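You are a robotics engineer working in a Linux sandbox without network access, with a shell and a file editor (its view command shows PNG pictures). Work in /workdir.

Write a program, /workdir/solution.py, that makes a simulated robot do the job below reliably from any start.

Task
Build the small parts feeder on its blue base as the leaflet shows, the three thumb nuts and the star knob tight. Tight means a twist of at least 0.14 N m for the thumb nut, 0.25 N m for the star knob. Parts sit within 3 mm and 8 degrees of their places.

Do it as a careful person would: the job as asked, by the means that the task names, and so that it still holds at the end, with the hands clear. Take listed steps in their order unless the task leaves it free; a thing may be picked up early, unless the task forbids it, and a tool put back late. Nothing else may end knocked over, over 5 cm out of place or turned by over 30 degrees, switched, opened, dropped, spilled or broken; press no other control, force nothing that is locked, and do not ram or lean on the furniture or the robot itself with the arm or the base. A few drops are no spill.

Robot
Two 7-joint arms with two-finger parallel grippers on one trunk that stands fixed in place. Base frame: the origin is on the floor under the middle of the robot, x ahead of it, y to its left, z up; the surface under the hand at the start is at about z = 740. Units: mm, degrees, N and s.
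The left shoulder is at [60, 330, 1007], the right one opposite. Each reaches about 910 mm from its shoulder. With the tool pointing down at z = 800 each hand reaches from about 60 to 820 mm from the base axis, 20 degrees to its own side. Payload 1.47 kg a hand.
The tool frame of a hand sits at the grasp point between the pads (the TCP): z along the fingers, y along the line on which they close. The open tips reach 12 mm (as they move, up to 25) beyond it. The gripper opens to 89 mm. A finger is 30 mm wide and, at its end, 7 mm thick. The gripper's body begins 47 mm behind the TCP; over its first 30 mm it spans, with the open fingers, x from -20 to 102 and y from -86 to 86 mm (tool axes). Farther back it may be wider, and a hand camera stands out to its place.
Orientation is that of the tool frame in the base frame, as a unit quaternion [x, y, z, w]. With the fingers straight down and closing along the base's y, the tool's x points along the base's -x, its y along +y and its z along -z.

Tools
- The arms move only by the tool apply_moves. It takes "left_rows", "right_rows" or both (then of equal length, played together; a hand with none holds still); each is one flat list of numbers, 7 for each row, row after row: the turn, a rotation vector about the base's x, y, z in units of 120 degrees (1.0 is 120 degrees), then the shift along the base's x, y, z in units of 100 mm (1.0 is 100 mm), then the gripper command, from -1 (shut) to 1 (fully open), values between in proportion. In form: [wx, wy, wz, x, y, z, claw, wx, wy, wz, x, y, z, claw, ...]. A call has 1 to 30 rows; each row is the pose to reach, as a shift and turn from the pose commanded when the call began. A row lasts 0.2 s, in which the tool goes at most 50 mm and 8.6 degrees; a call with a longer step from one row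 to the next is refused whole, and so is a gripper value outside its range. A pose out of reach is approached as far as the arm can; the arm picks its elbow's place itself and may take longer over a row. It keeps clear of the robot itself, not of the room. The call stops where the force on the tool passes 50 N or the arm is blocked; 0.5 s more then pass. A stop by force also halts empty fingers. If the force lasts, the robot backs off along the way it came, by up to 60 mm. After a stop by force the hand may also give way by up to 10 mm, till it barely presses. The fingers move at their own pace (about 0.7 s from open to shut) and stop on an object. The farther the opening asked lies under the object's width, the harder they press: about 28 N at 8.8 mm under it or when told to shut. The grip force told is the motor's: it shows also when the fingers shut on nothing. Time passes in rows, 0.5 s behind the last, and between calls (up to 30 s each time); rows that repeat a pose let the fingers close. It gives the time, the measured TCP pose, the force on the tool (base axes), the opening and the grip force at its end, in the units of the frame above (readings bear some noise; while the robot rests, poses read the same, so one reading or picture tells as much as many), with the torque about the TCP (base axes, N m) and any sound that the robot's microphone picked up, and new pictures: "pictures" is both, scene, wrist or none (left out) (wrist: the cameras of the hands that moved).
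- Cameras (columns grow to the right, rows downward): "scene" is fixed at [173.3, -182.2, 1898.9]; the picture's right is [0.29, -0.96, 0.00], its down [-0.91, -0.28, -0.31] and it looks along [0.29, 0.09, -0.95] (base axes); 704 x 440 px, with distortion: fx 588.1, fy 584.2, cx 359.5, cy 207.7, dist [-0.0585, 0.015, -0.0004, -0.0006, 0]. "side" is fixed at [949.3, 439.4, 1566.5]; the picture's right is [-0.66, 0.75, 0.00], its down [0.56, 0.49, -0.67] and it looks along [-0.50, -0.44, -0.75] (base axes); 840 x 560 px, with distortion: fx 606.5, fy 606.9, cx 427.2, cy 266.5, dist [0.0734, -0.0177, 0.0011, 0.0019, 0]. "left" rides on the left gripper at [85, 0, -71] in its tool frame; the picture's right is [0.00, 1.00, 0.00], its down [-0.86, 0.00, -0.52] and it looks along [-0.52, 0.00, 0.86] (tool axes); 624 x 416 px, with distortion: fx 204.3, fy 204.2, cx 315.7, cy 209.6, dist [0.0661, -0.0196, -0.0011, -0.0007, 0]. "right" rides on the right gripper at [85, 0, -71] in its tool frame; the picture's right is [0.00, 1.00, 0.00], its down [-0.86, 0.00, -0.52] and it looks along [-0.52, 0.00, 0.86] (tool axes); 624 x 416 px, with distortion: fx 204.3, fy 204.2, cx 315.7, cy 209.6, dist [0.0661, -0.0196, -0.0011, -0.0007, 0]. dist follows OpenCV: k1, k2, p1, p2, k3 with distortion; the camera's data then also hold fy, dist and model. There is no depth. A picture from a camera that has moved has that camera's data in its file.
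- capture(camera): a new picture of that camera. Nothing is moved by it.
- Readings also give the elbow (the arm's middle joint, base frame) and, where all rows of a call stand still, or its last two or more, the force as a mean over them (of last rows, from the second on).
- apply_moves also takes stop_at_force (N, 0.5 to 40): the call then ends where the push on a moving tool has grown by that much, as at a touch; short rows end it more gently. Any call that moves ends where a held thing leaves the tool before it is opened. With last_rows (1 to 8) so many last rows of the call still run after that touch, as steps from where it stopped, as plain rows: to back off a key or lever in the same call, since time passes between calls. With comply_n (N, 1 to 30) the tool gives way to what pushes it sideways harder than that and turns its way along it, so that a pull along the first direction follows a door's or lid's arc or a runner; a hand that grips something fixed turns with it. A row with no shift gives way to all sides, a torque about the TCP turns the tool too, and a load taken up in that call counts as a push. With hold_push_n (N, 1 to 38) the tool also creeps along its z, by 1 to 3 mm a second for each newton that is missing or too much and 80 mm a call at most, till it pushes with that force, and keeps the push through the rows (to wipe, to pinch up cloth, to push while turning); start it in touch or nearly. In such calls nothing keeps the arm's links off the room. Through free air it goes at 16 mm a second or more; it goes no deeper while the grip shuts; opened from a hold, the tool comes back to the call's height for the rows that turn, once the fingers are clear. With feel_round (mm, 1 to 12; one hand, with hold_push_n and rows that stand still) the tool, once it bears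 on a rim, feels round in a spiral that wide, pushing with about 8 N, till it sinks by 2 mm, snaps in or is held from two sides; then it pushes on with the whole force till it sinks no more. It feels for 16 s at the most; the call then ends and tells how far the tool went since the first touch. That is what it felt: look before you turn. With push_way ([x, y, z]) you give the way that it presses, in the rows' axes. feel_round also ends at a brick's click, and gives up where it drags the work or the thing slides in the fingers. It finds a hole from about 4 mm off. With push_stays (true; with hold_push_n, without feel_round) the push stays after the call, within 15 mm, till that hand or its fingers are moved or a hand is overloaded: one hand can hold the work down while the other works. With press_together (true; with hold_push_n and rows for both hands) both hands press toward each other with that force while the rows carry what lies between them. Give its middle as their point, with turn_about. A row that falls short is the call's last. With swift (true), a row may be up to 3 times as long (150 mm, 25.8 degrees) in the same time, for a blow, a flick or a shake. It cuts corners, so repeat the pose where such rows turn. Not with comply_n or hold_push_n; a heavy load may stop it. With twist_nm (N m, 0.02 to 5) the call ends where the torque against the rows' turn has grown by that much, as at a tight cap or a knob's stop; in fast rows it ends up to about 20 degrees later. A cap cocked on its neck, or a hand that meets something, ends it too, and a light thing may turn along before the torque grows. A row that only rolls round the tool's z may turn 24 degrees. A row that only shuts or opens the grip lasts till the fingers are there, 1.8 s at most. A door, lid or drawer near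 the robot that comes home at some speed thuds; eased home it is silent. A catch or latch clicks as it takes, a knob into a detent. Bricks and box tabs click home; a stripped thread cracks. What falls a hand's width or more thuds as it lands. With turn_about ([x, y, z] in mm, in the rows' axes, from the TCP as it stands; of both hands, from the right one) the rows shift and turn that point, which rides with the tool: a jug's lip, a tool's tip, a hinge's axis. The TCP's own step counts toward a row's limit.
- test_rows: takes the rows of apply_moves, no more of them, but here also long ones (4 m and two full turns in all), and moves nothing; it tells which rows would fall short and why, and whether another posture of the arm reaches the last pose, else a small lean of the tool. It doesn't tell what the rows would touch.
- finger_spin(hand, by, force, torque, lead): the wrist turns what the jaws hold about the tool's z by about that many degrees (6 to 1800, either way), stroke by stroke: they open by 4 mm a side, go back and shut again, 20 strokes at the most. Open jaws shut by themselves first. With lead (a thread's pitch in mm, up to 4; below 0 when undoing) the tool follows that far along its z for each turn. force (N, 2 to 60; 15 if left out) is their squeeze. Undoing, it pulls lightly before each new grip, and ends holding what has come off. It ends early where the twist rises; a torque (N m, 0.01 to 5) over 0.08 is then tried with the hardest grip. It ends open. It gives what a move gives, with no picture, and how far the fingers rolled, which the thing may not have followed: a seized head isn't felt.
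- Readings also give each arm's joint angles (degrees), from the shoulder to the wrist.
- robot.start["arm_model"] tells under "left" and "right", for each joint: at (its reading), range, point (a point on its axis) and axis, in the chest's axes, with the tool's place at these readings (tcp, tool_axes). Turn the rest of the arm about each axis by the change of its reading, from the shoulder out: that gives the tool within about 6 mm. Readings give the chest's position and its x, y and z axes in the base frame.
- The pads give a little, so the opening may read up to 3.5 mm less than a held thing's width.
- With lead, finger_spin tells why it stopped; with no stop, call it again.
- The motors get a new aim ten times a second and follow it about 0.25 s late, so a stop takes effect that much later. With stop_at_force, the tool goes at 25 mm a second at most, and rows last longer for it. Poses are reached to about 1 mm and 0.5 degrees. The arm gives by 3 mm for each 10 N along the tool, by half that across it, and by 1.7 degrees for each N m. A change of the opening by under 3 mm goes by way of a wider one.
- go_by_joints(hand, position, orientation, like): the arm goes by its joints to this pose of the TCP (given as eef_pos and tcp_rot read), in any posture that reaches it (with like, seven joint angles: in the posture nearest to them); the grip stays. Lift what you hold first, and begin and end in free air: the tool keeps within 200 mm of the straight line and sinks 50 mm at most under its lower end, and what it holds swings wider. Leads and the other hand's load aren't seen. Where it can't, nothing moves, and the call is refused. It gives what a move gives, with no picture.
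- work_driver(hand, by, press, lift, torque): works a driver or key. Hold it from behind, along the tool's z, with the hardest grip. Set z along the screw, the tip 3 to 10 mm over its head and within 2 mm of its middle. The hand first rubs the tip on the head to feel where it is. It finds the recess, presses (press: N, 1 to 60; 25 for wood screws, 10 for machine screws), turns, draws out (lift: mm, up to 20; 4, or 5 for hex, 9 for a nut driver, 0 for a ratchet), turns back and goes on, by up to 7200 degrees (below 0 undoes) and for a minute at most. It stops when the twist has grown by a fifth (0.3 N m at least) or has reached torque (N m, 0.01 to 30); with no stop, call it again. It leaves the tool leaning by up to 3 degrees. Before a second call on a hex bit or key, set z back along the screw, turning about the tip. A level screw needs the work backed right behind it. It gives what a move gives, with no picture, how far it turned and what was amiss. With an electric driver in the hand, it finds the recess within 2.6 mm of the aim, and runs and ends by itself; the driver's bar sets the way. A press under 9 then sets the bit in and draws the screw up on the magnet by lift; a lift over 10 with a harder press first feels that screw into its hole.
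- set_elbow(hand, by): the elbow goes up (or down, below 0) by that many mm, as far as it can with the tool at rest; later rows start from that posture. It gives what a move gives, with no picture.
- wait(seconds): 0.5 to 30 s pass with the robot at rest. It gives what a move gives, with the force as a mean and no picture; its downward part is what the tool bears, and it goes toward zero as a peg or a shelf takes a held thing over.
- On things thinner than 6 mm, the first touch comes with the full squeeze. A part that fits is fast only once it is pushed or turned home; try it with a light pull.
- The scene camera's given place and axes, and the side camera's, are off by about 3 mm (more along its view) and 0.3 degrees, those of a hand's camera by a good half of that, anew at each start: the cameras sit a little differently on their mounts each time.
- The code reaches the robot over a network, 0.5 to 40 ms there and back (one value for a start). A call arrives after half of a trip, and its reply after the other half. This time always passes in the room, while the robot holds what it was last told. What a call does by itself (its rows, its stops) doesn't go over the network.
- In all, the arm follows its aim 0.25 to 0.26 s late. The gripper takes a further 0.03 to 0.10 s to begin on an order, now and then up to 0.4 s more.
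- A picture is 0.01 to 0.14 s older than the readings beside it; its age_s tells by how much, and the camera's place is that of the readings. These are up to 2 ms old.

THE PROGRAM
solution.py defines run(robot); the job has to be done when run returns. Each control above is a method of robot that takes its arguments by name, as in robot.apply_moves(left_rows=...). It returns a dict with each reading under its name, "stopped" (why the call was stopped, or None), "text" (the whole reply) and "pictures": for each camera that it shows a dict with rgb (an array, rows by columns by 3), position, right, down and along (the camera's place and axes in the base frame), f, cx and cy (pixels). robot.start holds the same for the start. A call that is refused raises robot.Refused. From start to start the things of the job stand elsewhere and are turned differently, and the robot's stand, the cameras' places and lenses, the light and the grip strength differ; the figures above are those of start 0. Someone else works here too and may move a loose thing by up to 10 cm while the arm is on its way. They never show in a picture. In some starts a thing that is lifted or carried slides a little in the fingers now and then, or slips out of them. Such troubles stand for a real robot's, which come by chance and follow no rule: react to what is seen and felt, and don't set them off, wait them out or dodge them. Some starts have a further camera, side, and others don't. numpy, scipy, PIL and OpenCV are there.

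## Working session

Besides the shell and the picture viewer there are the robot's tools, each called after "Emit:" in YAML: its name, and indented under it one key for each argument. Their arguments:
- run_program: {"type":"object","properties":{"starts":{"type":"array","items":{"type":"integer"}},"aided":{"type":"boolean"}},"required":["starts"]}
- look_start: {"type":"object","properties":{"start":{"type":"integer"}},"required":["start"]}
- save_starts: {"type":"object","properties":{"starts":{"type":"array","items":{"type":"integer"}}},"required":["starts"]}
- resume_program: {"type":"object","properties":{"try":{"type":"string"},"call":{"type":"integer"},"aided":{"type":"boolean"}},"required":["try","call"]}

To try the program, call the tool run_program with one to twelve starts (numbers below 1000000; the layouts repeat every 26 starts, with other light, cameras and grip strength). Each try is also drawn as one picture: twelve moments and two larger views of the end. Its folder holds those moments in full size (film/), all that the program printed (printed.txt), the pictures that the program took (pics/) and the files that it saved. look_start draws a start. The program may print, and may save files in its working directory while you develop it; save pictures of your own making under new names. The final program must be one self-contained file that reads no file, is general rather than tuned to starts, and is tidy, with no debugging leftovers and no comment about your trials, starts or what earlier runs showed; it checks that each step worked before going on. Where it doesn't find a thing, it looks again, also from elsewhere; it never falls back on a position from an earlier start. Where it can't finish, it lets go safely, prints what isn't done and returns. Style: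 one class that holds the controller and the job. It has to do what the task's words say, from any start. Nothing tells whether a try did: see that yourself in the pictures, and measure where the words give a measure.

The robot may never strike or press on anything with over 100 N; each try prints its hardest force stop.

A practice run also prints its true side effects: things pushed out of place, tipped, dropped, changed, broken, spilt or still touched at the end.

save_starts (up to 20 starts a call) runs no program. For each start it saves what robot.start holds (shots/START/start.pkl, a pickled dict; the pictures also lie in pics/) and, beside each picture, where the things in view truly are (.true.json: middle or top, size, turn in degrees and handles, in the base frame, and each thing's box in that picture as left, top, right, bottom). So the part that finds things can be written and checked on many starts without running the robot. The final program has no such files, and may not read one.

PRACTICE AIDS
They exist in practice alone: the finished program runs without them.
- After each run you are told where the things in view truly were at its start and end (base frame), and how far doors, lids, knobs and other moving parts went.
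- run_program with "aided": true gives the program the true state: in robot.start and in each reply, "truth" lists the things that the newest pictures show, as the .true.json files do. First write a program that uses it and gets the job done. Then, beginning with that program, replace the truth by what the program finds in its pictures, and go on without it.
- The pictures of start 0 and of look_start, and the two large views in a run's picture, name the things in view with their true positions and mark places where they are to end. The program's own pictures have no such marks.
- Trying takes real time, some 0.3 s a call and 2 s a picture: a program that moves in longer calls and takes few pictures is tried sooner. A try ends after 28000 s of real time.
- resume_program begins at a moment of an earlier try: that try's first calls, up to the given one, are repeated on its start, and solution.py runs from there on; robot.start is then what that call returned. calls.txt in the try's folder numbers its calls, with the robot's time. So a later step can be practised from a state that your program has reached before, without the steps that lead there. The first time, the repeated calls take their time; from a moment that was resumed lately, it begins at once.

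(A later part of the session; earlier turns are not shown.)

```bash
cd /workdir; cat src/a_geometry.py src/b_arm.py
```

```text
"""Builds the small parts feeder with two arms.

Every part is a small solid model whose pose is found by matching its edges and colours in
several pictures. Grasps and paths are checked against those models, parts that lie wrongly
are stood up on a free spot first, and every step is looked at before the next one begins.
Units are mm, degrees and N; poses are 4 x 4 matrices in the base frame.
"""
import functools
import itertools
import re
from types import SimpleNamespace as Record

import cv2
import numpy as np
from scipy.spatial import cKDTree
from scipy.spatial.transform import Rotation

# ---------------------------------------------------------------- poses and solids


def turn(axis, degrees):
    """Rotation matrices about x, y or z (0, 1, 2) for one angle or many."""
    angle = np.radians(degrees)
    i, j = (axis + 1) % 3, (axis + 2) % 3
    matrix = np.zeros(np.shape(angle) + (3, 3))
    matrix[..., axis, axis] = 1
    matrix[..., i, i] = matrix[..., j, j] = np.cos(angle)
    matrix[..., j, i] = np.sin(angle)
    matrix[..., i, j] = -np.sin(angle)
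    return matrix


def frame(rotation, position):
    result = np.eye(4)
    result[:3, :3], result[:3, 3] = rotation, position
    return result


def pose(x=0, y=0, z=0, yaw=0, pitch=0, roll=0):
    return frame(turn(2, yaw) @ turn(1, pitch) @ turn(0, roll), (x, y, z))


def inverse(a):
    return frame(a[:3, :3].T, -a[:3, 3] @ a[:3, :3])


def apply(a, points):
    return np.asarray(points, float) @ a[:3, :3].T + a[:3, 3]


def shifted(a, shift):
    return frame(a[:3, :3], a[:3, 3] + shift)


def raised(a, height):
    return shifted(a, (0, 0, height))


def twist(vector):
    """The pose given by a shift (mm) and a rotation vector (degrees)."""
    return frame(cv2.Rodrigues(np.radians(np.asarray(vector[3:], float)))[0], vector[:3])


def difference(a, b):
    """The shift and the rotation vector, in base axes, that take pose b to pose a."""
    spin = Rotation.from_matrix(a[:3, :3] @ b[:3, :3].T).as_rotvec(degrees=True)
    return np.r_[a[:3, 3] - b[:3, 3], spin]


def dot(a, b):
    return np.einsum("...i,...i", a, b)


def norm(vectors):
    return np.sqrt(dot(vectors, vectors))


def unit(vectors):
    return vectors / (norm(vectors)[..., None] + 1e-12)


def wrap(degrees):
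    return (degrees + 180) % 360 - 180


def bearing(vector):
    return np.degrees(np.arctan2(vector[1], vector[0]))


def angle_between(a, b):
    return np.degrees(np.arccos(np.clip(dot(unit(a), unit(b)), -1, 1)))


def lean(a):
    """How far the pose's z is from pointing up."""
    return np.degrees(np.arccos(np.clip(a[2, 2], -1, 1)))


def swing(a, b):
    """The shortest rotation that takes direction a to direction b."""
    return Rotation.align_vectors([b], [a])[0].as_matrix()


def solid(kind, size, material, place, drawn):
    return Record(kind=kind, size=np.array(size, float), material=material, place=place, back=inverse(place),
                  reach=norm(size if kind == "box" else size[1:3]) + 1, drawn=drawn)


def moved(solids, place):
    return [solid(s.kind, s.size, s.material, place @ s.place, s.drawn) for s in solids]


def box(x, y, z, material, place=pose(), drawn=True):
    """A box with the given spans; a single number stands for a span about zero."""
    spans = np.array([(-s, s) if np.isscalar(s) else sorted(s) for s in (x, y, z)], float)
    return solid("box", np.diff(spans)[:, 0] / 2, material, place @ pose(*spans.mean(1)), drawn)


def ring(inner, outer, z, material, place=pose(), top=None, drawn=True):
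    """A tube about z, or a cone if its outer radius at the top differs."""
    size = (inner, outer, (z[1] - z[0]) / 2, top or outer)
    return solid("ring", size, material, place @ pose(z=np.mean(z)), drawn)


def rectangle(x, y, z, place=pose()):
    return apply(place, [(-x, -y, z), (x, -y, z), (x, y, z), (-x, y, z), (-x, -y, z)])


def polygon(radius, z, corners=0, place=pose()):
    """A closed line round z: a regular polygon, or a circle if no corner count is given."""
    angle = np.linspace(0, 2 * np.pi, (corners or int(12 + radius)) + 1)
    return apply(place, np.c_[radius * np.sin(angle), radius * np.cos(angle), z + 0 * angle])


def distance(solids, points):
    """Signed distance from each point to the nearest of the solids."""
    nearest, points = np.full(len(points), np.inf), np.transpose(points)
    for s in solids:
        p = s.back[:3, :3] @ points + s.back[:3, 3:]
        if s.kind == "box":
            over = np.abs(p) - s.size[:, None]
        else:
            inner, outer, half, top = s.size
            r = np.sqrt(p[0] ** 2 + p[1] ** 2)
            wall = r - outer - (top - outer) * np.clip(p[2] / half / 2 + 0.5, 0, 1)
            over = np.array([np.maximum(wall, inner - r) if inner else wall, np.abs(p[2]) - half])
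        nearest = np.minimum(nearest, np.sqrt((np.maximum(over, 0) ** 2).sum(0)) + np.minimum(over.max(0), 0))
    return nearest


def near_line(solids, points, eye):
    """Those of the solids that come close to the lines from the points to an eye."""
    if len(solids) == 0 or len(points) == 0:
        return []
    middle = points.mean(0)
    centres = np.array([s.place[:3, 3] for s in solids]) - middle
    share = np.clip(centres @ (eye - middle) / norm(eye - middle) ** 2, 0, 1)
    room = norm(centres - np.outer(share, eye - middle)) - (1 - 0.8 * share) * norm(points - middle).max()
    return [s for s, left in zip(solids, room) if left < s.reach]


def hidden(solids, points, eye, shrink=0.25):
    """Which points the solids hide from the eye."""
    result, rays = np.zeros(len(points), bool), (points - eye).T + 1e-7
    for s in near_line(solids, points, eye):
        start, way = apply(s.back, eye)[:, None], s.back[:3, :3] @ rays
        if s.kind == "box":
            middle, half = -start / way, (s.size[:, None] - shrink) / np.abs(way)
            result |= np.maximum((middle - half).max(0), 0) < np.minimum((middle + half).min(0), 1)
        else:
            inner, outer, half, top = s.size
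            middle, half = -start[2] / way[2], (half - shrink) / np.abs(way[2])
            enter, leave = np.maximum(middle - half, 0), np.minimum(middle + half, 1)
            a, b, c = way[0] ** 2 + way[1] ** 2, start[:2, 0] @ way[:2], (start[:2] ** 2).sum()
            near, first, last = ((a * t + 2 * b) * t + c for t in (np.minimum(np.maximum(-b / a, enter), leave), enter, leave))
            result |= ((enter < leave) & (near < (min(outer, top) - shrink) ** 2)
                       & (np.maximum(first, last) > (inner + shrink) ** 2 * (inner > 0)))
    return result


def outline(s):
    """The edges of a solid as lines of points."""
    if s.kind == "ring":
        inner, outer, half, top = s.size
        circles = [(outer, -half), (top, half)] + [(inner, -half), (inner, half)] * int(inner > 0)
        return [polygon(r, z, place=s.place) for r, z in circles]
    x, y, z = s.size
    uprights = [apply(s.place, [(i, j, -z), (i, j, z)]) for i in (-x, x) for j in (-y, y)]
    return [rectangle(x, y, -z, s.place), rectangle(x, y, z, s.place)] + uprights


def middles(low, high, step):
    """Evenly spread values between two bounds, about a step apart, and their true spacing."""
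    count = max(1, round((high - low) / step))
    return low + (np.arange(count) + 0.5) * (high - low) / count, (high - low) / count


def skin(s, step):
    """Rows of point, outward normal and area that cover a solid's surface."""
    rows = []
    if s.kind == "box":
        for k, side in itertools.product(range(3), (-1, 1)):
            i, j = (k + 1) % 3, (k + 2) % 3
            (us, du), (vs, dv) = (middles(-s.size[n], s.size[n], step) for n in (i, j))
            face = np.zeros((len(us) * len(vs), 7))
            face[:, [i, j]] = list(itertools.product(us, vs))
            face[:, k], face[:, 3 + k], face[:, 6] = side * s.size[k], side, du * dv
            rows.append(face)
    else:
        inner, outer, half, top = s.size
        profile = np.array([(inner, -half), (outer, -half), (top, half), (inner, half), (inner, -half)])
        for a, b in zip(profile[:4 if inner else 3], profile[1:]):
            along = unit(b - a)
            lengths, width = middles(0, norm(b - a), step)
            for r, z in a + lengths[:, None] * along:
                angle, arc = middles(0, 2 * np.pi, min(step / r, 1))
                c, n, one = np.cos(angle), np.sin(angle), np.ones(len(angle))
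                rows.append(np.c_[r * c, r * n, z * one, along[1] * c, along[1] * n,
                                  -along[0] * one, r * arc * width * one])
    rows = np.vstack(rows)
    return np.c_[apply(s.place, rows[:, :3]), rows[:, 3:6] @ s.place[:3, :3].T, rows[:, 6]]


def edge_rows(line, step, normal=(0, 0, 0), sideways=(0, 0, 0)):
    """Rows of point, direction and length along a line, and two vectors that tell when it is a silhouette."""
    rows = []
    for a, b in zip(line[:-1], line[1:]):
        lengths, length = middles(0, norm(b - a), step)
        rows += [(*(a + unit(b - a) * t), *unit(b - a), length, *normal, *sideways) for t in lengths]
    return rows


def flank_rows(s, step):
    """Edge rows for the lines along a ring's outer wall, any of which may become its silhouette."""
    _, outer, half, top = s.size
    rows, count = [], int(12 + outer)
    for yaw in np.arange(count) * 360 / count:
        place = s.place @ pose(yaw=yaw)
        normal = place[:3, :3] @ (1, 0, (outer - top) / (2 * half))
        rows += edge_rows(apply(place, [(outer, 0, -half), (top, 0, half)]), step, normal,
                          place[:3, 1] * np.tan(np.pi / count))
    return rows


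def shape(solids, lines=(), step=2.5, period=360, mark=None):
    """A model: its solids, points on its edges and on its surface, the angle about z after which
    it looks the same (None for fixtures, which face the robot), and the material by which it is spotted."""
    drawn = [s for s in solids if s.drawn]
    edges = [row for line in [*lines, *(line for s in drawn for line in outline(s))] for row in edge_rows(line, step)]
    edges = np.array(edges + [row for s in drawn if s.kind == "ring" for row in flank_rows(s, step)])
    edges = edges[distance(solids, edges[:, :3]) > -0.3]
    skins = [skin(s, step * 1.3) for s in solids]
    material = np.concatenate([[MATERIALS.index(s.material)] * len(rows) for s, rows in zip(solids, skins)])
    surface = np.c_[np.vstack(skins), material]
    surface = surface[distance(solids, surface[:, :3] + 0.3 * surface[:, 3:6]) > 0]
    corners = np.vstack([line for s in solids for line in outline(s)])
    centre = (corners.min(0) + corners.max(0)) / 2
    cloud = np.vstack([surface[:, :3], edges[norm(edges[:, 7:10]) == 0, :3], corners])
    return Record(solids=solids, edges=edges, surface=surface, cloud=cloud, corners=corners, centre=centre,
                  radius=norm(corners - centre).max(), period=period, mark=mark, aspects=None)


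def unhidden(model, rows, eye, blockers, place):
    """The rows of a model whose points an eye (in the model's frame) sees past the model and the blockers."""
    rows = rows[~hidden(model.solids, rows[:, :3], eye)]
    return rows[~hidden(blockers, apply(place, rows[:, :3]), apply(place, eye))]


def seen_edges(model, eye, blockers=(), place=pose()):
    edges, way = model.edges, eye - model.edges[:, :3]
    return unhidden(model, edges[np.abs(dot(way, edges[:, 7:10])) <= np.abs(dot(way, edges[:, 10:]))], eye, blockers, place)


def seen_surface(model, eye, blockers=(), place=pose()):
    surface = model.surface
    return unhidden(model, surface[dot(eye - surface[:, :3], surface[:, 3:6]) > 0], eye, blockers, place)


# ---------------------------------------------------------------- the parts

# Each material's mean colour features, the lower triangle of their spread, and its share of a picture.
COLOURS = {
    "teal": (-0.55, -0.78, 0.29, 0.26, 0.16, 0.18, -0.02, -0.023, 0.025, 5),
    "yellow": (-0.17, 0.12, -0.75, 0.24, 0.04, 0.05, 0, -0.17, 0.15, 0.5),
    "black": (-1.25, -0.5, 0.16, 0.36, 0.12, 0.11, -0.01, -0.045, 0.04, 2),
    "copper": (-0.88, 0.43, -0.56, 0.2, 0, 0.1, 0.05, -0.16, 0.07, 0.5),
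    "steel": (-0.13, -0.2, 0.16, 0.34, 0.125, 0.065, -0.012, -0.032, 0.027, 4),
    "olive": (-0.4, -0.16, -0.34, 0.29, 0.1, 0.04, -0.01, -0.013, 0.06, 0.5),
    "brass": (-0.22, 0.09, -0.31, 0.25, 0.02, 0.055, 0.035, -0.06, 0.055, 0.5),
    "pale": (-0.12, -0.125, 0.105, 0.22, 0.06, 0.032, 0, -0.011, 0.016, 12),
    "white": (0.28, -0.04, 0.11, 0.15, 0.015, 0.018, 0, -0.005, 0.016, 1),
    "paper": (0.15, -0.045, 0.105, 0.2, 0.04, 0.02, 0, -0.005, 0.017, 3),
    "green": (-0.46, -1.0, -0.27, 0.26, 0.08, 0.28, 0.02, 0.07, 0.045, 0.5),
    "blue": (-0.6, -0.88, 0.53, 0.27, 0.05, 0.28, 0, -0.08, 0.045, 0.5),
    "table": (-0.06, -0.025, 0, 0.22, 0.06, 0.022, 0, -0.003, 0.016, 40),
}
MATERIALS = list(COLOURS)
THIRDS = [pose(yaw=a) for a in (0, 120, 240)]
POCKETS = [third @ pose(y=54) for third in THIRDS]
STUD = pose(x=6.3)
LUGS = {name: pose(yaw=a) @ pose(x=94.5) for name, a in (("light gate", 305), ("air jet", 235), ("track wiper", 180))}
LEAVES = pose(x=-2.5, z=35, pitch=19.6)
SHAPES = {
    "feeder base": shape(
        [ring(0, 86, (8.4, 23.5), "teal"), ring(0, 77.8, (23.5, 34), "teal"),
         box(19.5, (-92.7, -85), (8.4, 21.9), "yellow"), ring(0, 70, (0, 8.4), "black", drawn=False)],
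        [rectangle(23.4, 19.5, 34)] + [rectangle(17.3, 12.3, 34, p) for p in POCKETS], step=5),
    "magnet coil": shape(
        [box(22, 18, (0, 11.8), "black"), box(17.2, 13.5, (11.8, 51.4), "copper"),
         box(19.2, 16, (51.4, 53), "black"), box(13.3, 10, (53, 66), "black")], step=3.5, period=180, mark="copper"),
    "spring pack": shape(
        [box(16.5, 11, (0, 17), "steel"), box((-3.5, 16.2), 11, (56.3, 70.3), "steel"),
         ring(0, 2.8, (70.3, 89), "steel", STUD), box((2, 3.6), 10.2, 25, "olive", LEAVES),
         box((-3.6, -2), 10.2, 25, "olive", LEAVES)], step=3.5, mark="olive"),
    "drive plate": shape(
        [ring(0, 71.8, (0, 6.4), "steel"), ring(0, 20.6, (6.4, 32), "steel"),
         ring(0, 12, (32, 36.5), "steel", drawn=False), ring(0, 4.7, (36.5, 75), "steel")],
        [polygon(14, 36.5, 6)] + [polygon(3.3, 6.4, place=p @ STUD) for p in POCKETS], step=5, period=120),
    "thumb nut": shape(
        [ring(3.1, 9.4, (3.3, 14.7), "brass"), ring(3.1, 5.7, (0, 3.3), "brass")], step=1.8, period=0, mark="brass"),
    "drive cover": shape([ring(79.2, 82.2, (0, 87.8), "pale")], step=6, period=0),
    "feeder bowl": shape(
        [ring(78.2, 81.7, (0, 44), "steel", drawn=False), ring(13.5, 78.2, (0, 3.7), "steel", drawn=False),
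         box((79, 113), (6, 25.8), (35.1, 43.5), "steel")]
        + [box((-14, 9.5), 9.2, (19.4, 22), "steel", lug) for lug in LUGS.values()]
        + [box(4.6, 4.6, (22, 36.5), "steel", lug) for lug in LUGS.values()]
        + [box((66, 78), 14, (0, 4 + (a - 50) / 11), "steel", pose(yaw=a), drawn=False) for a in range(60, 380, 20)],
        [polygon(78.2, 44), polygon(81.7, 44), polygon(81.7, 0), polygon(14.4, 3.7, 6)], step=5),
    "centre cone": shape(
        [ring(0, 27.1, (0, 9.5), "white"), ring(5.4, 27.1, (9.5, 18), "white", top=14.5)], step=3, period=0, mark="white"),
    "clamp washer": shape([ring(5.7, 13.9, (0, 3), "steel")], step=2, period=0),
    "star knob": shape(
        [ring(0, 9.6, (0, 17.3), "black"), ring(0, 15.5, (17.3, 29), "black", drawn=False)]
        + [ring(0, 6.8, (17.3, 29), "black", pose(yaw=a) @ pose(x=14)) for a in range(0, 360, 60)], period=60, mark="black"),
    "track wiper": shape(
        [box(9, 9, (0, 34), "green"), box((9, 27), 7, (26.3, 29), "steel"),
         box((25.4, 27), 7, (10, 26.3), "steel")], [rectangle(5.2, 5.2, 0)], mark="green"),
    "air jet": shape(
        [box(9, 9, (0, 34), "blue"), ring(0, 1.5, (0, 14.5), "copper", pose(9, 0, 28.1, pitch=90)),
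         ring(0, 1.5, (0, 8.5), "copper", pose(23, -0.4, 28.1, yaw=-75, pitch=137))], [rectangle(5.2, 5.2, 0)], mark="blue"),
    "light gate": shape(
        [box(9, 9, (0, 34), "yellow"), box((9, 34.2), 4.4, (26.2, 33), "yellow"),
         box((30.6, 34.2), 4.4, (15.3, 26.2), "yellow")], [rectangle(5.2, 5.2, 0)], mark="yellow"),
    "holders": shape(
        [box(40, (-40, 390), (0, 8), "pale"), box((74, 296.5), (-30, 45), (0, 8), "pale"),
         ring(0, 8, (8, 16), "pale", drawn=False), ring(0, 4.5, (16, 20), "pale", drawn=False)]
        + [box(x, y, (8, 13.5), "pale", pose(y=middle), drawn=False) for middle in (228, 290.5, 353)
           for x, y in (((-16.5, -12.5), 21.5), ((12.5, 16.5), 21.5), (12.5, (-21.5, -17.5)), (12.5, (17.5, 21.5)))]
        + [ring(0, 2.4, (8, 13), "pale", pose(y=y), drawn=False) for y in (56, 108, 160)]
        + [box(3.6, 3.6, (8, 15), "pale", pose(x=x), drawn=False) for x in (114, 184, 254)],
        step=6, period=None),
    "leaflet": shape(
        [box((0, 2), 211, (0, 301), "paper", pose(z=6, pitch=30)), box((3, 170), 211, (0, 5), "paper", drawn=False)],
        step=12, period=None),
}


# ---------------------------------------------------------------- the arms

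TABLE = 740
FLOOR = TABLE + 92
HANDS = ("left", "right")
SIDE = {"left": -1, "right": 1}
OTHER = {"left": "right", "right": "left"}
SHOULDER = {hand: np.array([60, -330 * side, 1007]) for hand, side in SIDE.items()}
LIMITS = np.array([(-175, 175), (-116, 118), (-175, 175), (-3, 181), (-175, 175), (-95, 178), (-175, 175)])
UPPER_ARM, FOREARM, WRIST = np.array([(52.5, 0, 293), (-77.5, 0, 342.5), (-76, 0, 246.8)])
DOWN = pose(pitch=180)
HAND_CAMERA = pose(85.1, 0, -70.5, pitch=-31.14) @ pose(yaw=90)
OPEN = 89
PAD = 16
BACK_OFF = 18
PARK = {hand: pose(250, -520 * side, 1050, yaw=180 - 45 * side) @ DOWN for hand, side in SIDE.items()}


def tip_depth(opening):
    """How far the fingertips reach beyond the TCP."""
    return np.sqrt(55 ** 2 - (opening / 2 - 8.7) ** 2) - 29.7


@functools.lru_cache
def gripper(opening):
    """The boxes of the hand in its tool frame: pairs for the fingers, then the body, the wrist and the camera."""
    tip, half = tip_depth(opening), opening / 2
    parts = [(PAD, (half, half + 7), (tip - 42, tip)), (8, (half, half + 12), (tip - 42, tip - 16)),
             (14, (half, half + 33), (tip - 68, tip - 42)), (22, (0, 58 + 0.31 * opening), (-90, -47))]
    return ([box(x, side * np.array(y), z, "black") for x, y, z in parts for side in (-1, 1)]
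            + [box(28, 55, (-110, -75), "white"), box(38, 53, (-160, -110), "white"),
               box(44, 44, (-290, -160), "white"), box((68, 104), 22, (-105, -57), "black"),
               box((30, 88), 15, (-138, -92), "black")])


HAND_CORNERS = np.vstack([line for s in gripper(45)[4:] for line in outline(s)])


def finger_room(opening, points):
    """The least distance of the hand from points in its tool frame, up to 10 mm."""
    x, y, z = np.abs(points[:, 0]), np.abs(points[:, 1]), points[:, 2]
    points = points[(y < opening / 2 + 20) & (x < 26) & (z < 35) | (y < 95) & (x < 114) & (z < -10) & ((x < 32) | (z < -47))]
    centres, halves = (np.array(part)[..., None] for part in zip(*((s.place[:3, 3], s.size) for s in gripper(opening))))
    over = np.abs(points.T - centres) - halves
    return (np.sqrt((np.maximum(over, 0) ** 2).sum(1)) + np.minimum(over.max(1), 0)).min(initial=10)


def lowest_corner(tool):
    """The height of the hand's lowest point behind the fingers."""
    return (HAND_CORNERS @ tool[2, :3]).min() + tool[2, 3]


def lowest_tip(tool, width):
    """The height of the fingers' lowest point as they close on a width."""
    return tool[2, 3] + tool[2, 2] * tip_depth(width) - PAD * abs(tool[2, 0]) - (width / 2 + 12) * abs(tool[2, 1])


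def skeleton(hand, joints):
    """The bends of the arm from the shoulder to the flange, and the pose of the tool."""
    q = np.asarray(joints) * ([SIDE[hand], 1] * 4)[:7]
    upper = turn(2, q[0]) @ turn(1, q[1]) @ turn(2, q[2])
    fore = upper @ turn(1, q[3])
    last = fore @ turn(2, q[4]) @ turn(1, q[5])
    links = [SHOULDER[hand], upper @ UPPER_ARM, fore @ FOREARM, last @ (WRIST * (1, 0, 0)), last @ (0, 0, 97)]
    bends = np.cumsum(links, 0)
    return bends, frame(last @ turn(2, q[6] + 180), bends[2] + last @ WRIST)


def postures(hand, tool):
    """Joint angles that give a tool pose: up to four for each angle of the last joint."""
    def angle(y, x):
        return np.degrees(np.arctan2(y, x))

    side = SIDE[hand]
    roll = np.tile(np.arange(-171.0, 172, 3), 2)
    branch = np.repeat([1, -1], len(roll) // 2)
    last = tool[:3, :3] @ turn(2, -180 - side * roll)
    reach = tool[:3, 3] - last @ WRIST - SHOULDER[hand]
    way, axis = unit(reach), last[:, :, 1]
    along = (axis * way).sum(1)
    across = axis - way * along[:, None]
    upper, fore = norm(UPPER_ARM), norm(FOREARM)
    with np.errstate(invalid="ignore", divide="ignore"):
        bend = 22.91 + np.degrees(np.arccos((norm(reach) ** 2 - upper ** 2 - fore ** 2) / (2 * upper * fore)))
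        span = UPPER_ARM + turn(1, bend) @ FOREARM
        slope = angle(span[:, 0], span[:, 2])
        cosine = -along / norm(across) / np.tan(np.radians(bend - slope))
        plane = unit(across) * cosine[:, None] + np.cross(way, unit(across)) * (branch * np.sqrt(1 - cosine ** 2))[:, None]
    a = np.stack([plane, np.cross(way, plane), way], 2) @ turn(1, -slope)
    b = (a @ turn(1, bend)).transpose(0, 2, 1) @ last
    q = np.c_[side * angle(a[:, 1, 2], a[:, 0, 2]), angle(norm(a[:, :2, 2]), a[:, 2, 2]),
              side * angle(a[:, 2, 1], -a[:, 2, 0]), bend, side * angle(-b[:, 0, 1], b[:, 1, 1]),
              angle(-b[:, 2, 0], b[:, 2, 2]), roll]
    q = np.vstack([q, wrap(q * (1, -1, 1, 1, 1, 1, 1) + (180, 0, 180, 0, 0, 0, 0))])
    return q[((q > LIMITS[:, 0] + 3) & (q < LIMITS[:, 1] - 3)).all(1)]


def strain(joints):
    """How awkward postures are: elbow off the top, joints near their stops, a stretched arm or wrist."""
    q = np.asarray(joints).T
    room = np.minimum(joints - LIMITS[:, 0], LIMITS[:, 1] - joints)
    return ((q[2] / 50) ** 2 + (q[4] / 120) ** 2 + (np.maximum(25 - room, 0) ** 2).sum(-1) / 100
            + (np.maximum(25 - np.abs(q[5]), 0) / 12) ** 2 + (np.maximum(55 - q[3], 0) / 12) ** 2
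            + (np.maximum(np.abs(q[0]) - 80, 0) / 15) ** 2)


def posture(hand, tool):
    """The most comfortable joint angles for a tool pose, or None if it is out of reach."""
    found = postures(hand, tool)
    if len(found) == 0 or strain(found).min() > 8:
        return None
    return found[strain(found).argmin()]


def arm_balls(bends):
    """Rows of centre and radius that cover the links of an arm."""
    return np.array([(*centre, radius) for a, b, radius in zip(bends, bends[1:], (90, 80, 58, 50))
                     for centre in np.linspace(a, b, int(norm(b - a) / 50) + 2)])


def hand_balls(opening):
    """Rows of centre and radius that cover the hand, in its tool frame."""
    tip, half = tip_depth(opening), opening / 2
    pairs = [(-8, half + 4, tip - 9, 13), (8, half + 4, tip - 9, 13), (0, half + 6, tip - 30, 20),
             (0, half + 17, tip - 55, 25), (0, half / 2 + 35, -70, 32), (0, 22, -80, 38), (0, 18, -130, 48)]
    return np.array([(x, side * y, z, r) for x, y, z, r in pairs for side in (-1, 1)]
                    + [(86, 0, -80, 33), (58, 0, -115, 30)])


def between(a, b, share):
    """The pose a share of the way from a to b, along a straight line and the shortest turn."""
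    step = difference(b, a) * share
    return frame(twist(step)[:3, :3] @ a[:3, :3], a[:3, 3] + step[:3])
```

```bash
cd /workdir; cat src/c_camera.py src/d_search.py
```

```text
# ---------------------------------------------------------------- pictures

FAINT_EDGE = 0.015
STORED = 8000
BINS = np.array([24, 48, 56])
FINE_COLOUR = np.array([3, 0.25, 0.15], np.float32)
COLOUR_SPAN = np.arcsinh(np.array([(-2.6, -1.8, -1.6), (0.9, 1.0, 1.0)], np.float32) / FINE_COLOUR)


def colour_votes():
    """For each material and colour bin, how much that colour speaks for it (1) or against it (-1).
    The bins are finest near the table's colour; bin 0 is for pixels that show the robot."""
    axes = [middles(low, high, (high - low) / count)[0] for low, high, count in zip(*COLOUR_SPAN, BINS)]
    colours = np.sinh(np.stack(np.meshgrid(*axes, indexing="ij"), -1).reshape(-1, 3)) * FINE_COLOUR
    density = []
    for row in COLOURS.values():
        spread = np.zeros((3, 3))
        spread[np.tril_indices(3)] = row[3:9]
        misfit = norm((colours - row[:3]) @ np.linalg.inv(spread).T) ** 2
        density.append((1 + misfit / 5) ** -4 / np.linalg.det(spread))
    shares = np.array([row[9] for row in COLOURS.values()])
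    anything = shares @ density / shares.sum() + 0.2
    votes = np.tanh(np.log(np.array(density) / anything) / 2)
    return np.c_[np.zeros(len(votes)), votes].astype(np.float32)


VOTES = colour_votes()


def project(view, points):
    """The columns, rows and depths at which a view shows points of the base frame."""
    x, y, z = np.moveaxis((points - view.pose[:3, 3]) @ (view.pose[:3, :3] @ view.lens.T), -1, 0)
    depth = np.maximum(z, 1)
    return x / depth, y / depth, depth


def sample(image, columns, rows, method=cv2.INTER_NEAREST):
    """An image's values at the pixels; zero outside it."""
    if columns.size == 0:
        return np.zeros(columns.shape + image.shape[2:], image.dtype)
    tables = (np.asarray(table, np.float32).reshape(-1, columns.shape[-1]) for table in (columns, rows))
    return cv2.remap(image, *tables, method).reshape(columns.shape + image.shape[2:])


def bare_view(camera, picture):
    """A picture freed from its distortion, with its lens and place."""
    axes = Rotation.from_matrix(np.array([picture[key] for key in ("right", "down", "along")]).T).as_matrix()
    given, rgb = frame(axes, picture["position"]), picture["rgb"]
    lens = np.array([(picture["f"], 0, picture["cx"]), (0, picture.get("fy", picture["f"]), picture["cy"]), (0, 0, 1)])
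    tables = cv2.initUndistortRectifyMap(lens, np.array(picture.get("dist", [0] * 5), float), None, lens, rgb.shape[1::-1], cv2.CV_32F)
    return Record(camera=camera, given=given, pose=given, lens=lens, focal=lens[0, 0],
                  rgb=cv2.remap(rgb, *tables, cv2.INTER_LANCZOS4, borderMode=cv2.BORDER_REPLICATE),
                  free=cv2.remap(np.ones(rgb.shape[:2], np.uint8), *tables, cv2.INTER_NEAREST))


def grid_over(area, step, height=0):
    return np.stack(np.meshgrid(*(np.arange(a, b + 0.1, step) for a, b in np.transpose(area)), [height]), -1)[:, :, 0]


def table_colour(view):
    """The colour of the table top as this camera shows it."""
    colours = sample(view.rgb, *project(view, grid_over([(280, -450), (750, 450)], 8, TABLE))[:2]).reshape(-1, 3).astype(float)
    colours = colours[colours[:, 1] > 50]
    warmth = colours[:, 0] / (colours[:, 2] + 1)
    return np.median(colours[warmth > np.percentile(warmth, 55)], 0)


def uncovered(view, solids):
    """1 where none of the solids shows in the picture, else 0."""
    size = view.free.shape[::-1]
    grid = grid_over([(1.5, 1.5), size], 4, 1)
    far = apply(view.pose, unit(grid.reshape(-1, 3) @ np.linalg.inv(view.lens).T) * 2000)
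    covered = hidden(solids, far, view.pose[:3, 3], shrink=-1).reshape(grid.shape[:2])
    return 1 - cv2.resize(covered.astype(np.uint8), size, interpolation=cv2.INTER_NEAREST)


def develop(view, table):
    """Replace a view's pixels by colour bins, gradients and an edge field, leaving out what the robot covers.
    Colours are brightness, redness and blueness against the table's, as logarithms."""
    view.free *= uncovered(view, view.covers)
    smooth = cv2.GaussianBlur(view.rgb.astype(np.float32), (0, 0), 0.6) / table.astype(np.float32)
    red, green, blue = cv2.split(np.log(smooth + np.float32(0.05)))
    bins = [np.clip((np.arcsinh(feature / fine) - low) / (high - low) * int(count), 0, int(count) - 1).astype(np.uint16)
            for feature, fine, low, high, count in zip((green, red - green, blue - green), FINE_COLOUR, *COLOUR_SPAN, BINS)]
    view.bins = (1 + (bins[0] * int(BINS[1]) + bins[1]) * int(BINS[2]) + bins[2]) * view.free
    level = cv2.blur(sum(cv2.split(smooth)) / 3, (9, 9))[..., None] + 0.2
    dx, dy = (cv2.Sobel(smooth, -1, i, 1 - i, scale=1 / 8) / level for i in (1, 0))
    cosine, sine = (dot(dx, dx) - dot(dy, dy)) / 3, dot(dx, dy) * 2 / 3
    strength = np.sqrt(cv2.magnitude(cosine, sine)) + 1e-6
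    crisp = (strength - cv2.blur(cv2.erode(strength, np.ones((5, 5))), (5, 5))).clip(0) ** 2
    gain = view.free * crisp / (crisp + FAINT_EDGE ** 2) / cv2.dilate(strength, np.ones((3, 3))) ** 2
    view.dx, view.dy, field = ((part * STORED).astype(np.int16) for part in (dx, dy, cv2.merge([cosine * gain, sine * gain])))
    view.fields, view.rgb = {0: field}, None
    return view


def edge_field(view, columns, rows, blur):
    """At pixels: edge strength times the cosine and sine of twice its direction, spread over about blur pixels."""
    sigma = 0 if blur < 0.85 else 2 ** round(np.log2(blur))
    shrink = max(sigma, 1)
    if sigma not in view.fields:
        field = cv2.GaussianBlur(view.fields[0].astype(np.float32), (0, 0), sigma)[::shrink, ::shrink] * (1 + sigma ** 2) ** 0.5
        view.fields[sigma] = (field / np.maximum(norm(field)[..., None] / (0.6 * STORED), 1)).astype(np.int16)
    return sample(view.fields[sigma], columns / shrink, rows / shrink, cv2.INTER_LINEAR) * np.float32(1 / STORED)


def find_edges(view, points, directions, reach):
    """For points on a model's edges: the picture's normal there, the way along it to the
    nearest edge that runs alike, and how sure that is. Reach is in pixels."""
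    pixels = np.array(project(view, points)[:2])
    tangent = unit((np.array(project(view, points + directions)[:2]) - pixels).T).T
    normal = np.array([-tangent[1], tangent[0]])
    offsets = np.linspace(-2 * reach - 1, 2 * reach + 1, 8 + 2 * round(2.5 * reach))
    probes = (pixels[..., None] + normal[..., None] * offsets).astype(np.float32)
    dx, dy = (sample(image, *probes, cv2.INTER_CUBIC if reach < 2 else cv2.INTER_LINEAR) for image in (view.dx, view.dy))
    across, along = (norm(dx * x + dy * y) for x, y in np.float32([normal, tangent])[..., None, None] / STORED)
    left, middle, right = across[:, :-2], across[:, 1:-1], across[:, 2:]
    peak = (middle >= left) & (middle > right)
    fine = offsets[1:-1] + (offsets[1] - offsets[0]) * peak * (right - left) / (2 * np.maximum(2 * middle - left - right, 1e-9))
    strength = np.maximum(middle - 2 * along[:, 1:-1], 0) * peak * sample(view.free, *probes)[:, 1:-1]
    weight = strength / (strength + 3 * FAINT_EDGE) * np.exp(-0.5 * (fine / reach) ** 2)
    best = np.arange(len(points)), weight.argmax(1)
    return normal.T, fine[best], weight[best]


def refine(model, start, views, reaches, leeway, blockers=(), mounts=None, pivot=None):
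    """Fit a model's pose to the edges in the views, searching so many mm from them round by round.
    Leeway is how far it is expected to lie from the start (mm and degrees in the axes of the
    pivot, by default its centre). Given the cameras' mounts, it corrects these as well."""
    cameras = sorted({view.camera for view in views}) if mounts else []
    prior = 1 / np.r_[leeway, [2, 2, 4, 0.25, 0.25, 0.25] * len(cameras)] ** 2
    pivot, total = pose(*model.centre) if pivot is None else pivot, np.zeros(len(prior))
    for round_, reach in enumerate(reaches):
        place = start @ pivot @ twist(total[:6]) @ inverse(pivot)
        if round_ % 3 == 0:
            shown = [seen_edges(model, apply(inverse(place), view.pose[:3, 3]), blockers, place) for view in views]
        normal_matrix, pull = np.diag(prior), -prior * total
        for view, edges in zip(views, shown):
            stride = 1 + len(edges) // 250 * int(reach > 1)
            edges = edges[::stride]
            points = apply(place, edges[:, :3])
            local = apply(inverse(view.pose), points)
            depth = np.maximum(local[:, 2:], 20)
            scale = view.focal / depth.mean() if len(depth) else 1
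            pixels = np.clip(reach * scale, 0.7, 6)
            normal, miss, weight = find_edges(view, points, edges[:, 3:6] @ place[:3, :3].T, pixels)
            slope = np.c_[normal, -dot(normal, local[:, :2]) / depth[:, 0]] * view.focal / depth
            own = slope @ view.pose[:3, :3].T @ (place @ pivot)[:3, :3]
            jacobian = np.zeros((len(points), len(prior)))
            jacobian[:, :6] = np.c_[own, np.radians(np.cross(apply(inverse(pivot), edges[:, :3]), own))]
            if cameras:
                first = 6 + 6 * cameras.index(view.camera)
                jacobian[:, first:first + 6] = -np.c_[slope, np.radians(np.cross(local, slope))]
            weight = weight * stride * np.minimum(edges[:, 6] * scale / 3, 1) / (1 + (2 * miss / pixels) ** 2)
            normal_matrix += jacobian.T @ (jacobian * weight[:, None])
            pull += jacobian.T @ (miss * weight)
        total += np.linalg.solve(normal_matrix, pull)
        for view in views if cameras else ():
            first = 6 + 6 * cameras.index(view.camera)
            view.pose = view.given @ mounts[view.camera] @ twist(total[first:first + 6])
    for camera, change in zip(cameras, total[6:].reshape(-1, 6)):
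        mounts[camera] = mounts[camera] @ twist(change)
    return start @ pivot @ twist(total[:6]) @ inverse(pivot)


# ---------------------------------------------------------------- finding a model in pictures

SPIRAL = np.arange(160)
DIRECTIONS = (turn(2, 137.508 * SPIRAL) @ turn(1, np.degrees(np.arccos(1 - (SPIRAL + 0.5) / 80))))[:, :, 2]
BENCH = np.array([(170, -680), (980, 680)])
CHANCE_EDGE = 0.12


def draw_evenly(rows, weights, count):
    """So many rows, picked in proportion to the weights."""
    marks = (np.arange(count) * 0.618034 + 0.3) % 1 * weights.sum()
    return rows[np.searchsorted(np.cumsum(weights), marks)] if len(rows) else np.zeros((count, rows.shape[1]))


def surface_points(model, count):
    return draw_evenly(model.surface[:, :3], model.surface[:, 6], count)


def homogeneous(vectors, last):
    return np.vstack([vectors.T, np.full(len(vectors), last)]).astype(np.float32)


def sketch(model, eye, count, blockers=(), place=pose()):
    """Samples of what an eye sees of a model: surface points, edge points and edge directions; the
    surface points' materials; and the whole area and length that the samples stand for."""
    edges, surface = seen_edges(model, eye, blockers, place), seen_surface(model, eye, blockers, place)
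    length = edges[:, 6] * np.sqrt(1.000001 - dot(edges[:, 3:6], unit(eye - edges[:, :3])) ** 2)
    area = surface[:, 6] * dot(surface[:, 3:6], unit(eye - surface[:, :3]))
    edges, surface = draw_evenly(edges, length, count), draw_evenly(surface, area, count)
    samples = np.array([homogeneous(surface[:, :3], 1), homogeneous(edges[:, :3], 1), homogeneous(edges[:, 3:6], 0)])
    return samples, surface[:, 7].astype(np.int32), np.array([area.sum(), length.sum()])


def aspects(model):
    """The model's sketches from all directions, and their mean area and length."""
    if not model.aspects:
        sketches = [sketch(model, model.centre + way * (300 + model.radius), 64) for way in DIRECTIONS]
        samples, materials, sizes = map(np.array, zip(*sketches))
        model.aspects = samples, materials, sizes, sizes.mean(0)
    return model.aspects


def in_picture(view, poses, samples):
    """Homogeneous picture coordinates of groups of samples, for each pose."""
    return np.moveaxis((view.lens @ inverse(view.pose)[:3] @ poses).astype(np.float32)[:, None] @ samples, 0, 2)


def edge_match(view, points, directions, blur):
    """For each pose, how strongly the picture shows the sampled edges within blur pixels."""
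    columns, rows = points[:2] / np.maximum(points[2], 1)
    x, y = directions[0] - columns * directions[2], directions[1] - rows * directions[2]
    field = edge_field(view, columns, rows, blur)
    return ((field[..., 0] * (y * y - x * x) - 2 * field[..., 1] * x * y) / (x * x + y * y + 1e-6)).mean(1)


def evidence(model, view, poses, samples, materials, sizes, blur):
    """How well a view bears out a sketch at each pose, and how much of the model it shows."""
    surface, points, directions = in_picture(view, poses, samples)
    scale = view.focal / max(surface[2, :, 0].mean(), 60)
    bins = sample(view.bins, *surface[:2] / np.maximum(surface[2], 1))
    area, length = np.transpose(sizes / aspects(model)[3]) * min(scale, 1.2) ** 2
    colour, shown = VOTES.take(materials * VOTES.shape[1] + bins).mean(1), (bins > 0).mean(1)
    lines = edge_match(view, points, directions, blur * scale) - CHANCE_EDGE * shown
    return 2 * lines * length + colour * area, shown * area


def rate(model, poses, views, blur, count=64):
    """The evidence for each of many poses; edges may be about blur mm off."""
    samples, materials, sizes, _ = aspects(model)
    total, centres = np.zeros(len(poses)), poses[:, :3, :3] @ model.centre + poses[:, :3, 3]
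    for view in views:
        columns, rows, depth = project(view, centres)
        margin, (height, width) = model.radius * view.focal / depth / 2, view.free.shape
        inside = np.flatnonzero((np.minimum(columns, rows) > -margin) & (np.maximum(columns - width, rows - height) < margin) & (depth > 40))
        for first in range(0, len(inside), 600):
            chosen = inside[first:first + 600]
            way = (view.pose[:3, 3] - centres[chosen])[:, None] @ poses[chosen, :3, :3]
            side = (way[:, 0] @ DIRECTIONS.T).argmax(1)
            total[chosen] += evidence(model, view, poses[chosen], samples[side, ..., :count], materials[side, :count], sizes[side], blur)[0]
    return total


def judge(model, place, views, blockers=(), blur=0.3):
    """The evidence for one pose with all that hides it taken into account, and how much of it shows."""
    total = np.zeros(2)
    for view in views:
        seen = sketch(model, apply(inverse(place), view.pose[:3, 3]), 256, blockers, place)
        total += np.ravel(evidence(model, view, place[None], *seen, blur))
    return total


def surrounded(model, place, views):
    """How much the table round a thing has the thing's own colour."""
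    around = pose(*apply(place, model.centre)[:2], TABLE)
    grid = polygon(model.radius + 8, 0, 32, around)[None]
    return colour_layer(views, model.mark, grid).clip(0).mean() if model.mark else 0


def nearest_views(views, point, count):
    """The views that show a point largest."""
    views = [view for view in views if sample(view.free, *project(view, point[None])[:2])[0]]
    return sorted(views, key=lambda view: norm(view.pose[:3, 3] - point) / view.focal)[:count]


def spread_over(rotations, anchor, spots):
    """All poses with one of the rotations that put a point of the model at one of the spots."""
    poses = np.tile(np.eye(4, dtype=np.float32), (len(rotations), len(spots), 1, 1))
    poses[..., :3, :3] = rotations[:, None]
    poses[..., :3, 3] = spots - (rotations @ anchor)[:, None]
    return poses.reshape(-1, 4, 4)


def lowest(model, poses):
    """The height of the model's lowest point at each pose."""
    return (poses[..., 2, :3] @ model.corners.T).min(-1) + poses[..., 2, 3]


def distinct(model, poses, scores, count, apart):
    """The best poses that lie so many mm apart from each other."""
    order = np.argsort(scores)[:-4000:-1]
    probes = model.centre + np.eye(3)[0 if model.period in (360, None) else 2:] * model.radius * 0.6
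    marks = (np.vstack([model.centre, probes]) @ poses[order, :3, :3].transpose(0, 2, 1) + poses[order, None, :3, 3])
    chosen, left = [], np.ones(len(order), bool)
    while left.any() and len(chosen) < count:
        chosen.append(left.argmax())
        left &= norm(marks - marks[chosen[-1]]).max(1) > apart
    return poses[order[chosen]].astype(float)


def climb(model, seeds, views, blurs, freedom, floor=None):
    """Improve poses by rounds of small random changes. Freedom weighs shifts and turns in the model's axes."""
    random = np.random.default_rng(0)
    pivot = pose(*model.centre)
    for blur in blurs:
        size = blur * np.asarray(freedom) * np.repeat([0.8, 70 / model.radius], 3)
        changes = np.array([pivot @ twist(v) @ inverse(pivot) for v in random.normal(size=(48, 6)) * size])
        changes[0] = np.eye(4)
        trials = seeds[:, None] @ changes
        if floor is not None:
            trials[..., 2, 3] += np.maximum(floor - lowest(model, trials), 0)
        scores = rate(model, trials.reshape(-1, 4, 4), views, blur).reshape(len(seeds), -1)
        seeds = trials[np.arange(len(seeds)), scores.argmax(1)]
    return seeds, scores.max(1)


def colour_layer(views, material, grid):
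    """How far the views agree that the points of a grid have a material's colour."""
    votes, weights = 0, 0.3
    for view in views:
        columns, rows, depth = project(view, grid)
        bins = sample(view.bins, columns, rows)
        weight = np.minimum(view.focal / depth, 1) * (bins > 0)
        votes, weights = votes + weight * VOTES[MATERIALS.index(material), bins].clip(-0.3), weights + weight
    return cv2.GaussianBlur(votes / weights, (0, 0), 1.5)


def table_span(views):
    """The near right and the far left corner of the table."""
    grid = grid_over(BENCH, 5, TABLE)
    bare = cv2.morphologyEx((colour_layer(views, "table", grid) > 0.05).astype(np.uint8), cv2.MORPH_OPEN, np.ones((5, 5)))
    xs, ys = grid[0, bare.mean(0) > 0.2, 0], grid[bare.mean(1) > 0.2, 0, 1]
    return np.array([(xs.min(), ys.min()), (xs.max(), ys.max())])


def attitudes(model, tumbled):
    """Rotations to try for a thing that stands upright, or that may have fallen over."""
    step = min(900 / model.radius, 22.5)
    if model.period is None:
        return turn(2, middles(-12, 12, step)[0])
    if not tumbled:
        return turn(2, middles(0, model.period or 1, step)[0])
    leans = [turn(1, a) for a in range(0, 181 if model.period < 360 else 360, 30 if model.period else 45)]
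    leans += [turn(0, a) for a in (60, 90, 120, -60, -90, -120) if model.period >= 180]
    return np.array([turn(2, yaw) @ rotation for yaw in middles(0, 360, step)[0] for rotation in leans])


def anchor_of(model):
    """The point of a model that is searched for: the middle of its marking colour, or its centre."""
    if not model.mark:
        return model.centre
    marked = model.surface[model.surface[:, 7] == MATERIALS.index(model.mark)]
    return np.average(marked[:, :3], 0, marked[:, 6])


def likely_spots(model, views, area, others, count, heights=(0,)):
    """The likeliest places for a model's anchor, if it rests at one of the heights above the table."""
    anchor = anchor_of(model)
    if model.mark:
        levels = np.unique(np.add.outer(heights, range(6, 50, 8)) // 8 * 8 + 6)
        grids = np.array([grid_over(area, 3, TABLE + level) for level in levels])
        layers = [colour_layer(views, model.mark, grid) for grid in grids]
        layers = np.array([layer - cv2.blur(layer, (35, 35)).clip(0) for layer in layers])
        best = layers.max(0)
        peaks = (layers == best) & (best == cv2.dilate(best, np.ones((13, 13)))) & (best > 0.02)
        spots = grids[peaks][np.argsort(-layers[peaks])]
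    else:
        step = np.clip(model.radius / 9, 4, 14)
        grid = np.vstack([grid_over(area, step, TABLE + anchor[2] + z).reshape(-1, 3) for z in heights])
        fixture = model.period is None
        poses = spread_over(attitudes(model, False)[::2] if fixture else np.eye(3)[None], anchor, grid)
        probes = surface_points(model, int(model.radius / 10)) @ poses[:, :3, :3].transpose(0, 2, 1) + poses[:, None, :3, 3]
        inside = distance(others, probes.reshape(-1, 3)).reshape(len(poses), -1) < (4 if fixture else -1)
        poses = poses[inside.mean(1) < 0.15]
        seeds = distinct(model, poses, rate(model, poses, views, step * 0.4, 40 if fixture else 16), 12 * count, 2 * step)
        seeds, scores = climb(model, seeds, views, step * np.array([0.5, 0.3]), (1, 1, 0, 0, 0, fixture))
        poses = distinct(model, seeds, scores, count, model.radius / 3)
        spots = poses[:, :3, :3] @ anchor + poses[:, :3, 3]
    return spots[distance(others, spots) > -1][:count]


def best_along(model, place, views, moves):
    """Of a series of turns or slides, the one at which the few edges that tell them apart match best."""
    edges = model.edges
    way = unit(apply(inverse(moves[0]) @ moves[1], edges[:, :3]) - edges[:, :3])
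    telling = draw_evenly(edges, edges[:, 6] * (np.abs(dot(way, edges[:, 3:6])) < 0.9) * (norm(edges[:, 7:10]) == 0), 150)
    samples = np.array([homogeneous(telling[:, :3], 1), homogeneous(telling[:, 3:6], 0)])
    poses, total = place @ np.array(moves), 0
    for view in views:
        scale = view.focal / norm(view.pose[:3, 3] - apply(place, model.centre))
        total += min(scale, 1.2) ** 2 * edge_match(view, *in_picture(view, poses, samples), scale * model.radius ** 0.5 / 8)
    return poses[np.argmax(total)]


def polish(model, place, views, blockers=(), reaches=(3, 2, 1.5, 1, 0.7)):
    """Refine a loose thing's pose, and set it level if it stands."""
    spin = 0.01 if model.period == 0 else 15
    if model.period is None:
        reaches = (12, 8, 6, 4) + reaches
    if model.radius < 60:
        place = refine(model, place, views, reaches, (8, 8, 8, 15, 15, spin), blockers)
    if lean(place) > 9:
        return place
    place = pose(*apply(place, model.centre), yaw=bearing(place[:, 0])) @ pose(*-model.centre)
    return refine(model, place, views, reaches, (8, 8, 8 if model.period is not None else 0.3, 0.3, 0.3, spin), blockers)


def doubt(model, place, others):
    """What speaks against a pose by itself: it floats, lies inside the table or is not upright."""
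    points = apply(place, model.corners)
    low = points[:, 2].min()
    feet = points[points[:, 2] < low + 1.5]
    gap = max(TABLE - low, 0)
    while gap < 9 and low - gap > TABLE + 0.5 and distance(others, feet - (0, 0, gap)).min() > 0.5:
        gap += 0.5
    return 0.06 * max(gap - 1, 0) + 0.05 * (lean(place) > 9) + 0.1 * (lean(place) > 120 and model.period > 0)


def best_of(model, poses, views, others, step, freedom, count):
    """The few poses that match best, after they have been improved and refined."""
    seeds = distinct(model, poses, rate(model, poses, views, step * 0.5, 24), 4 * count, step * 1.2)
    seeds, scores = climb(model, seeds, views, step * np.array([0.5, 0.4, 0.3, 0.2]), freedom, TABLE - 1)
    return [polish(model, seed, views, others) for seed in distinct(model, seeds, scores, count, 3)]


def find_at(model, spot, views, others):
    """The best pose for a model whose anchor is near a spot, and how well the pictures agree with it."""
    views, anchor = nearest_views(views, spot, 7 if model.period is not None else 16), anchor_of(model)
    step = np.clip(model.radius / 7, 4, 12)
    window = spot + grid_over(np.outer((-1, 1), (1, 1)) * step * (1 + (model.radius > 35)), step).reshape(-1, 3)
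    small, places = model.radius < 60, []
    for tumbled in (False, True)[:1 + bool(model.mark)]:
        poses = spread_over(attitudes(model, tumbled), anchor, window)
        poses[:, 2, 3] += (TABLE - lowest(model, poses)).clip(0)
        places += best_of(model, poses, views, others, step, (1, 1, small, tumbled, tumbled, 1), 2 + tumbled)
    if model.mark:
        flip = pose(*anchor, roll=180) @ pose(*-anchor)
        places += [polish(model, place @ flip, views, others) for place in places[1:4]]
    elif model.period is None:
        for way in ((0, 1), (1, 0)):
            slides = [pose(*np.multiply(way, length)) for length in range(-200, 200, 2)]
            places += [polish(model, best_along(model, place, views, slides), views, others) for place in places[-2:]]
    elif model.period:
        turns = [pose(yaw=angle) for angle in range(model.period)]
        places += [polish(model, best_along(model, place, views, turns), views, others) for place in places]
    ratings = np.array([judge(model, place, views, others) for place in places])
    doubts = np.array([doubt(model, place, others) for place in places])
    best = np.argmax(ratings[:, 0] - doubts * ratings[:, 1].max())
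    total, shown = ratings[best]
    return places[best], total / (shown + 0.3) - doubts[best] - surrounded(model, places[best], views)
```

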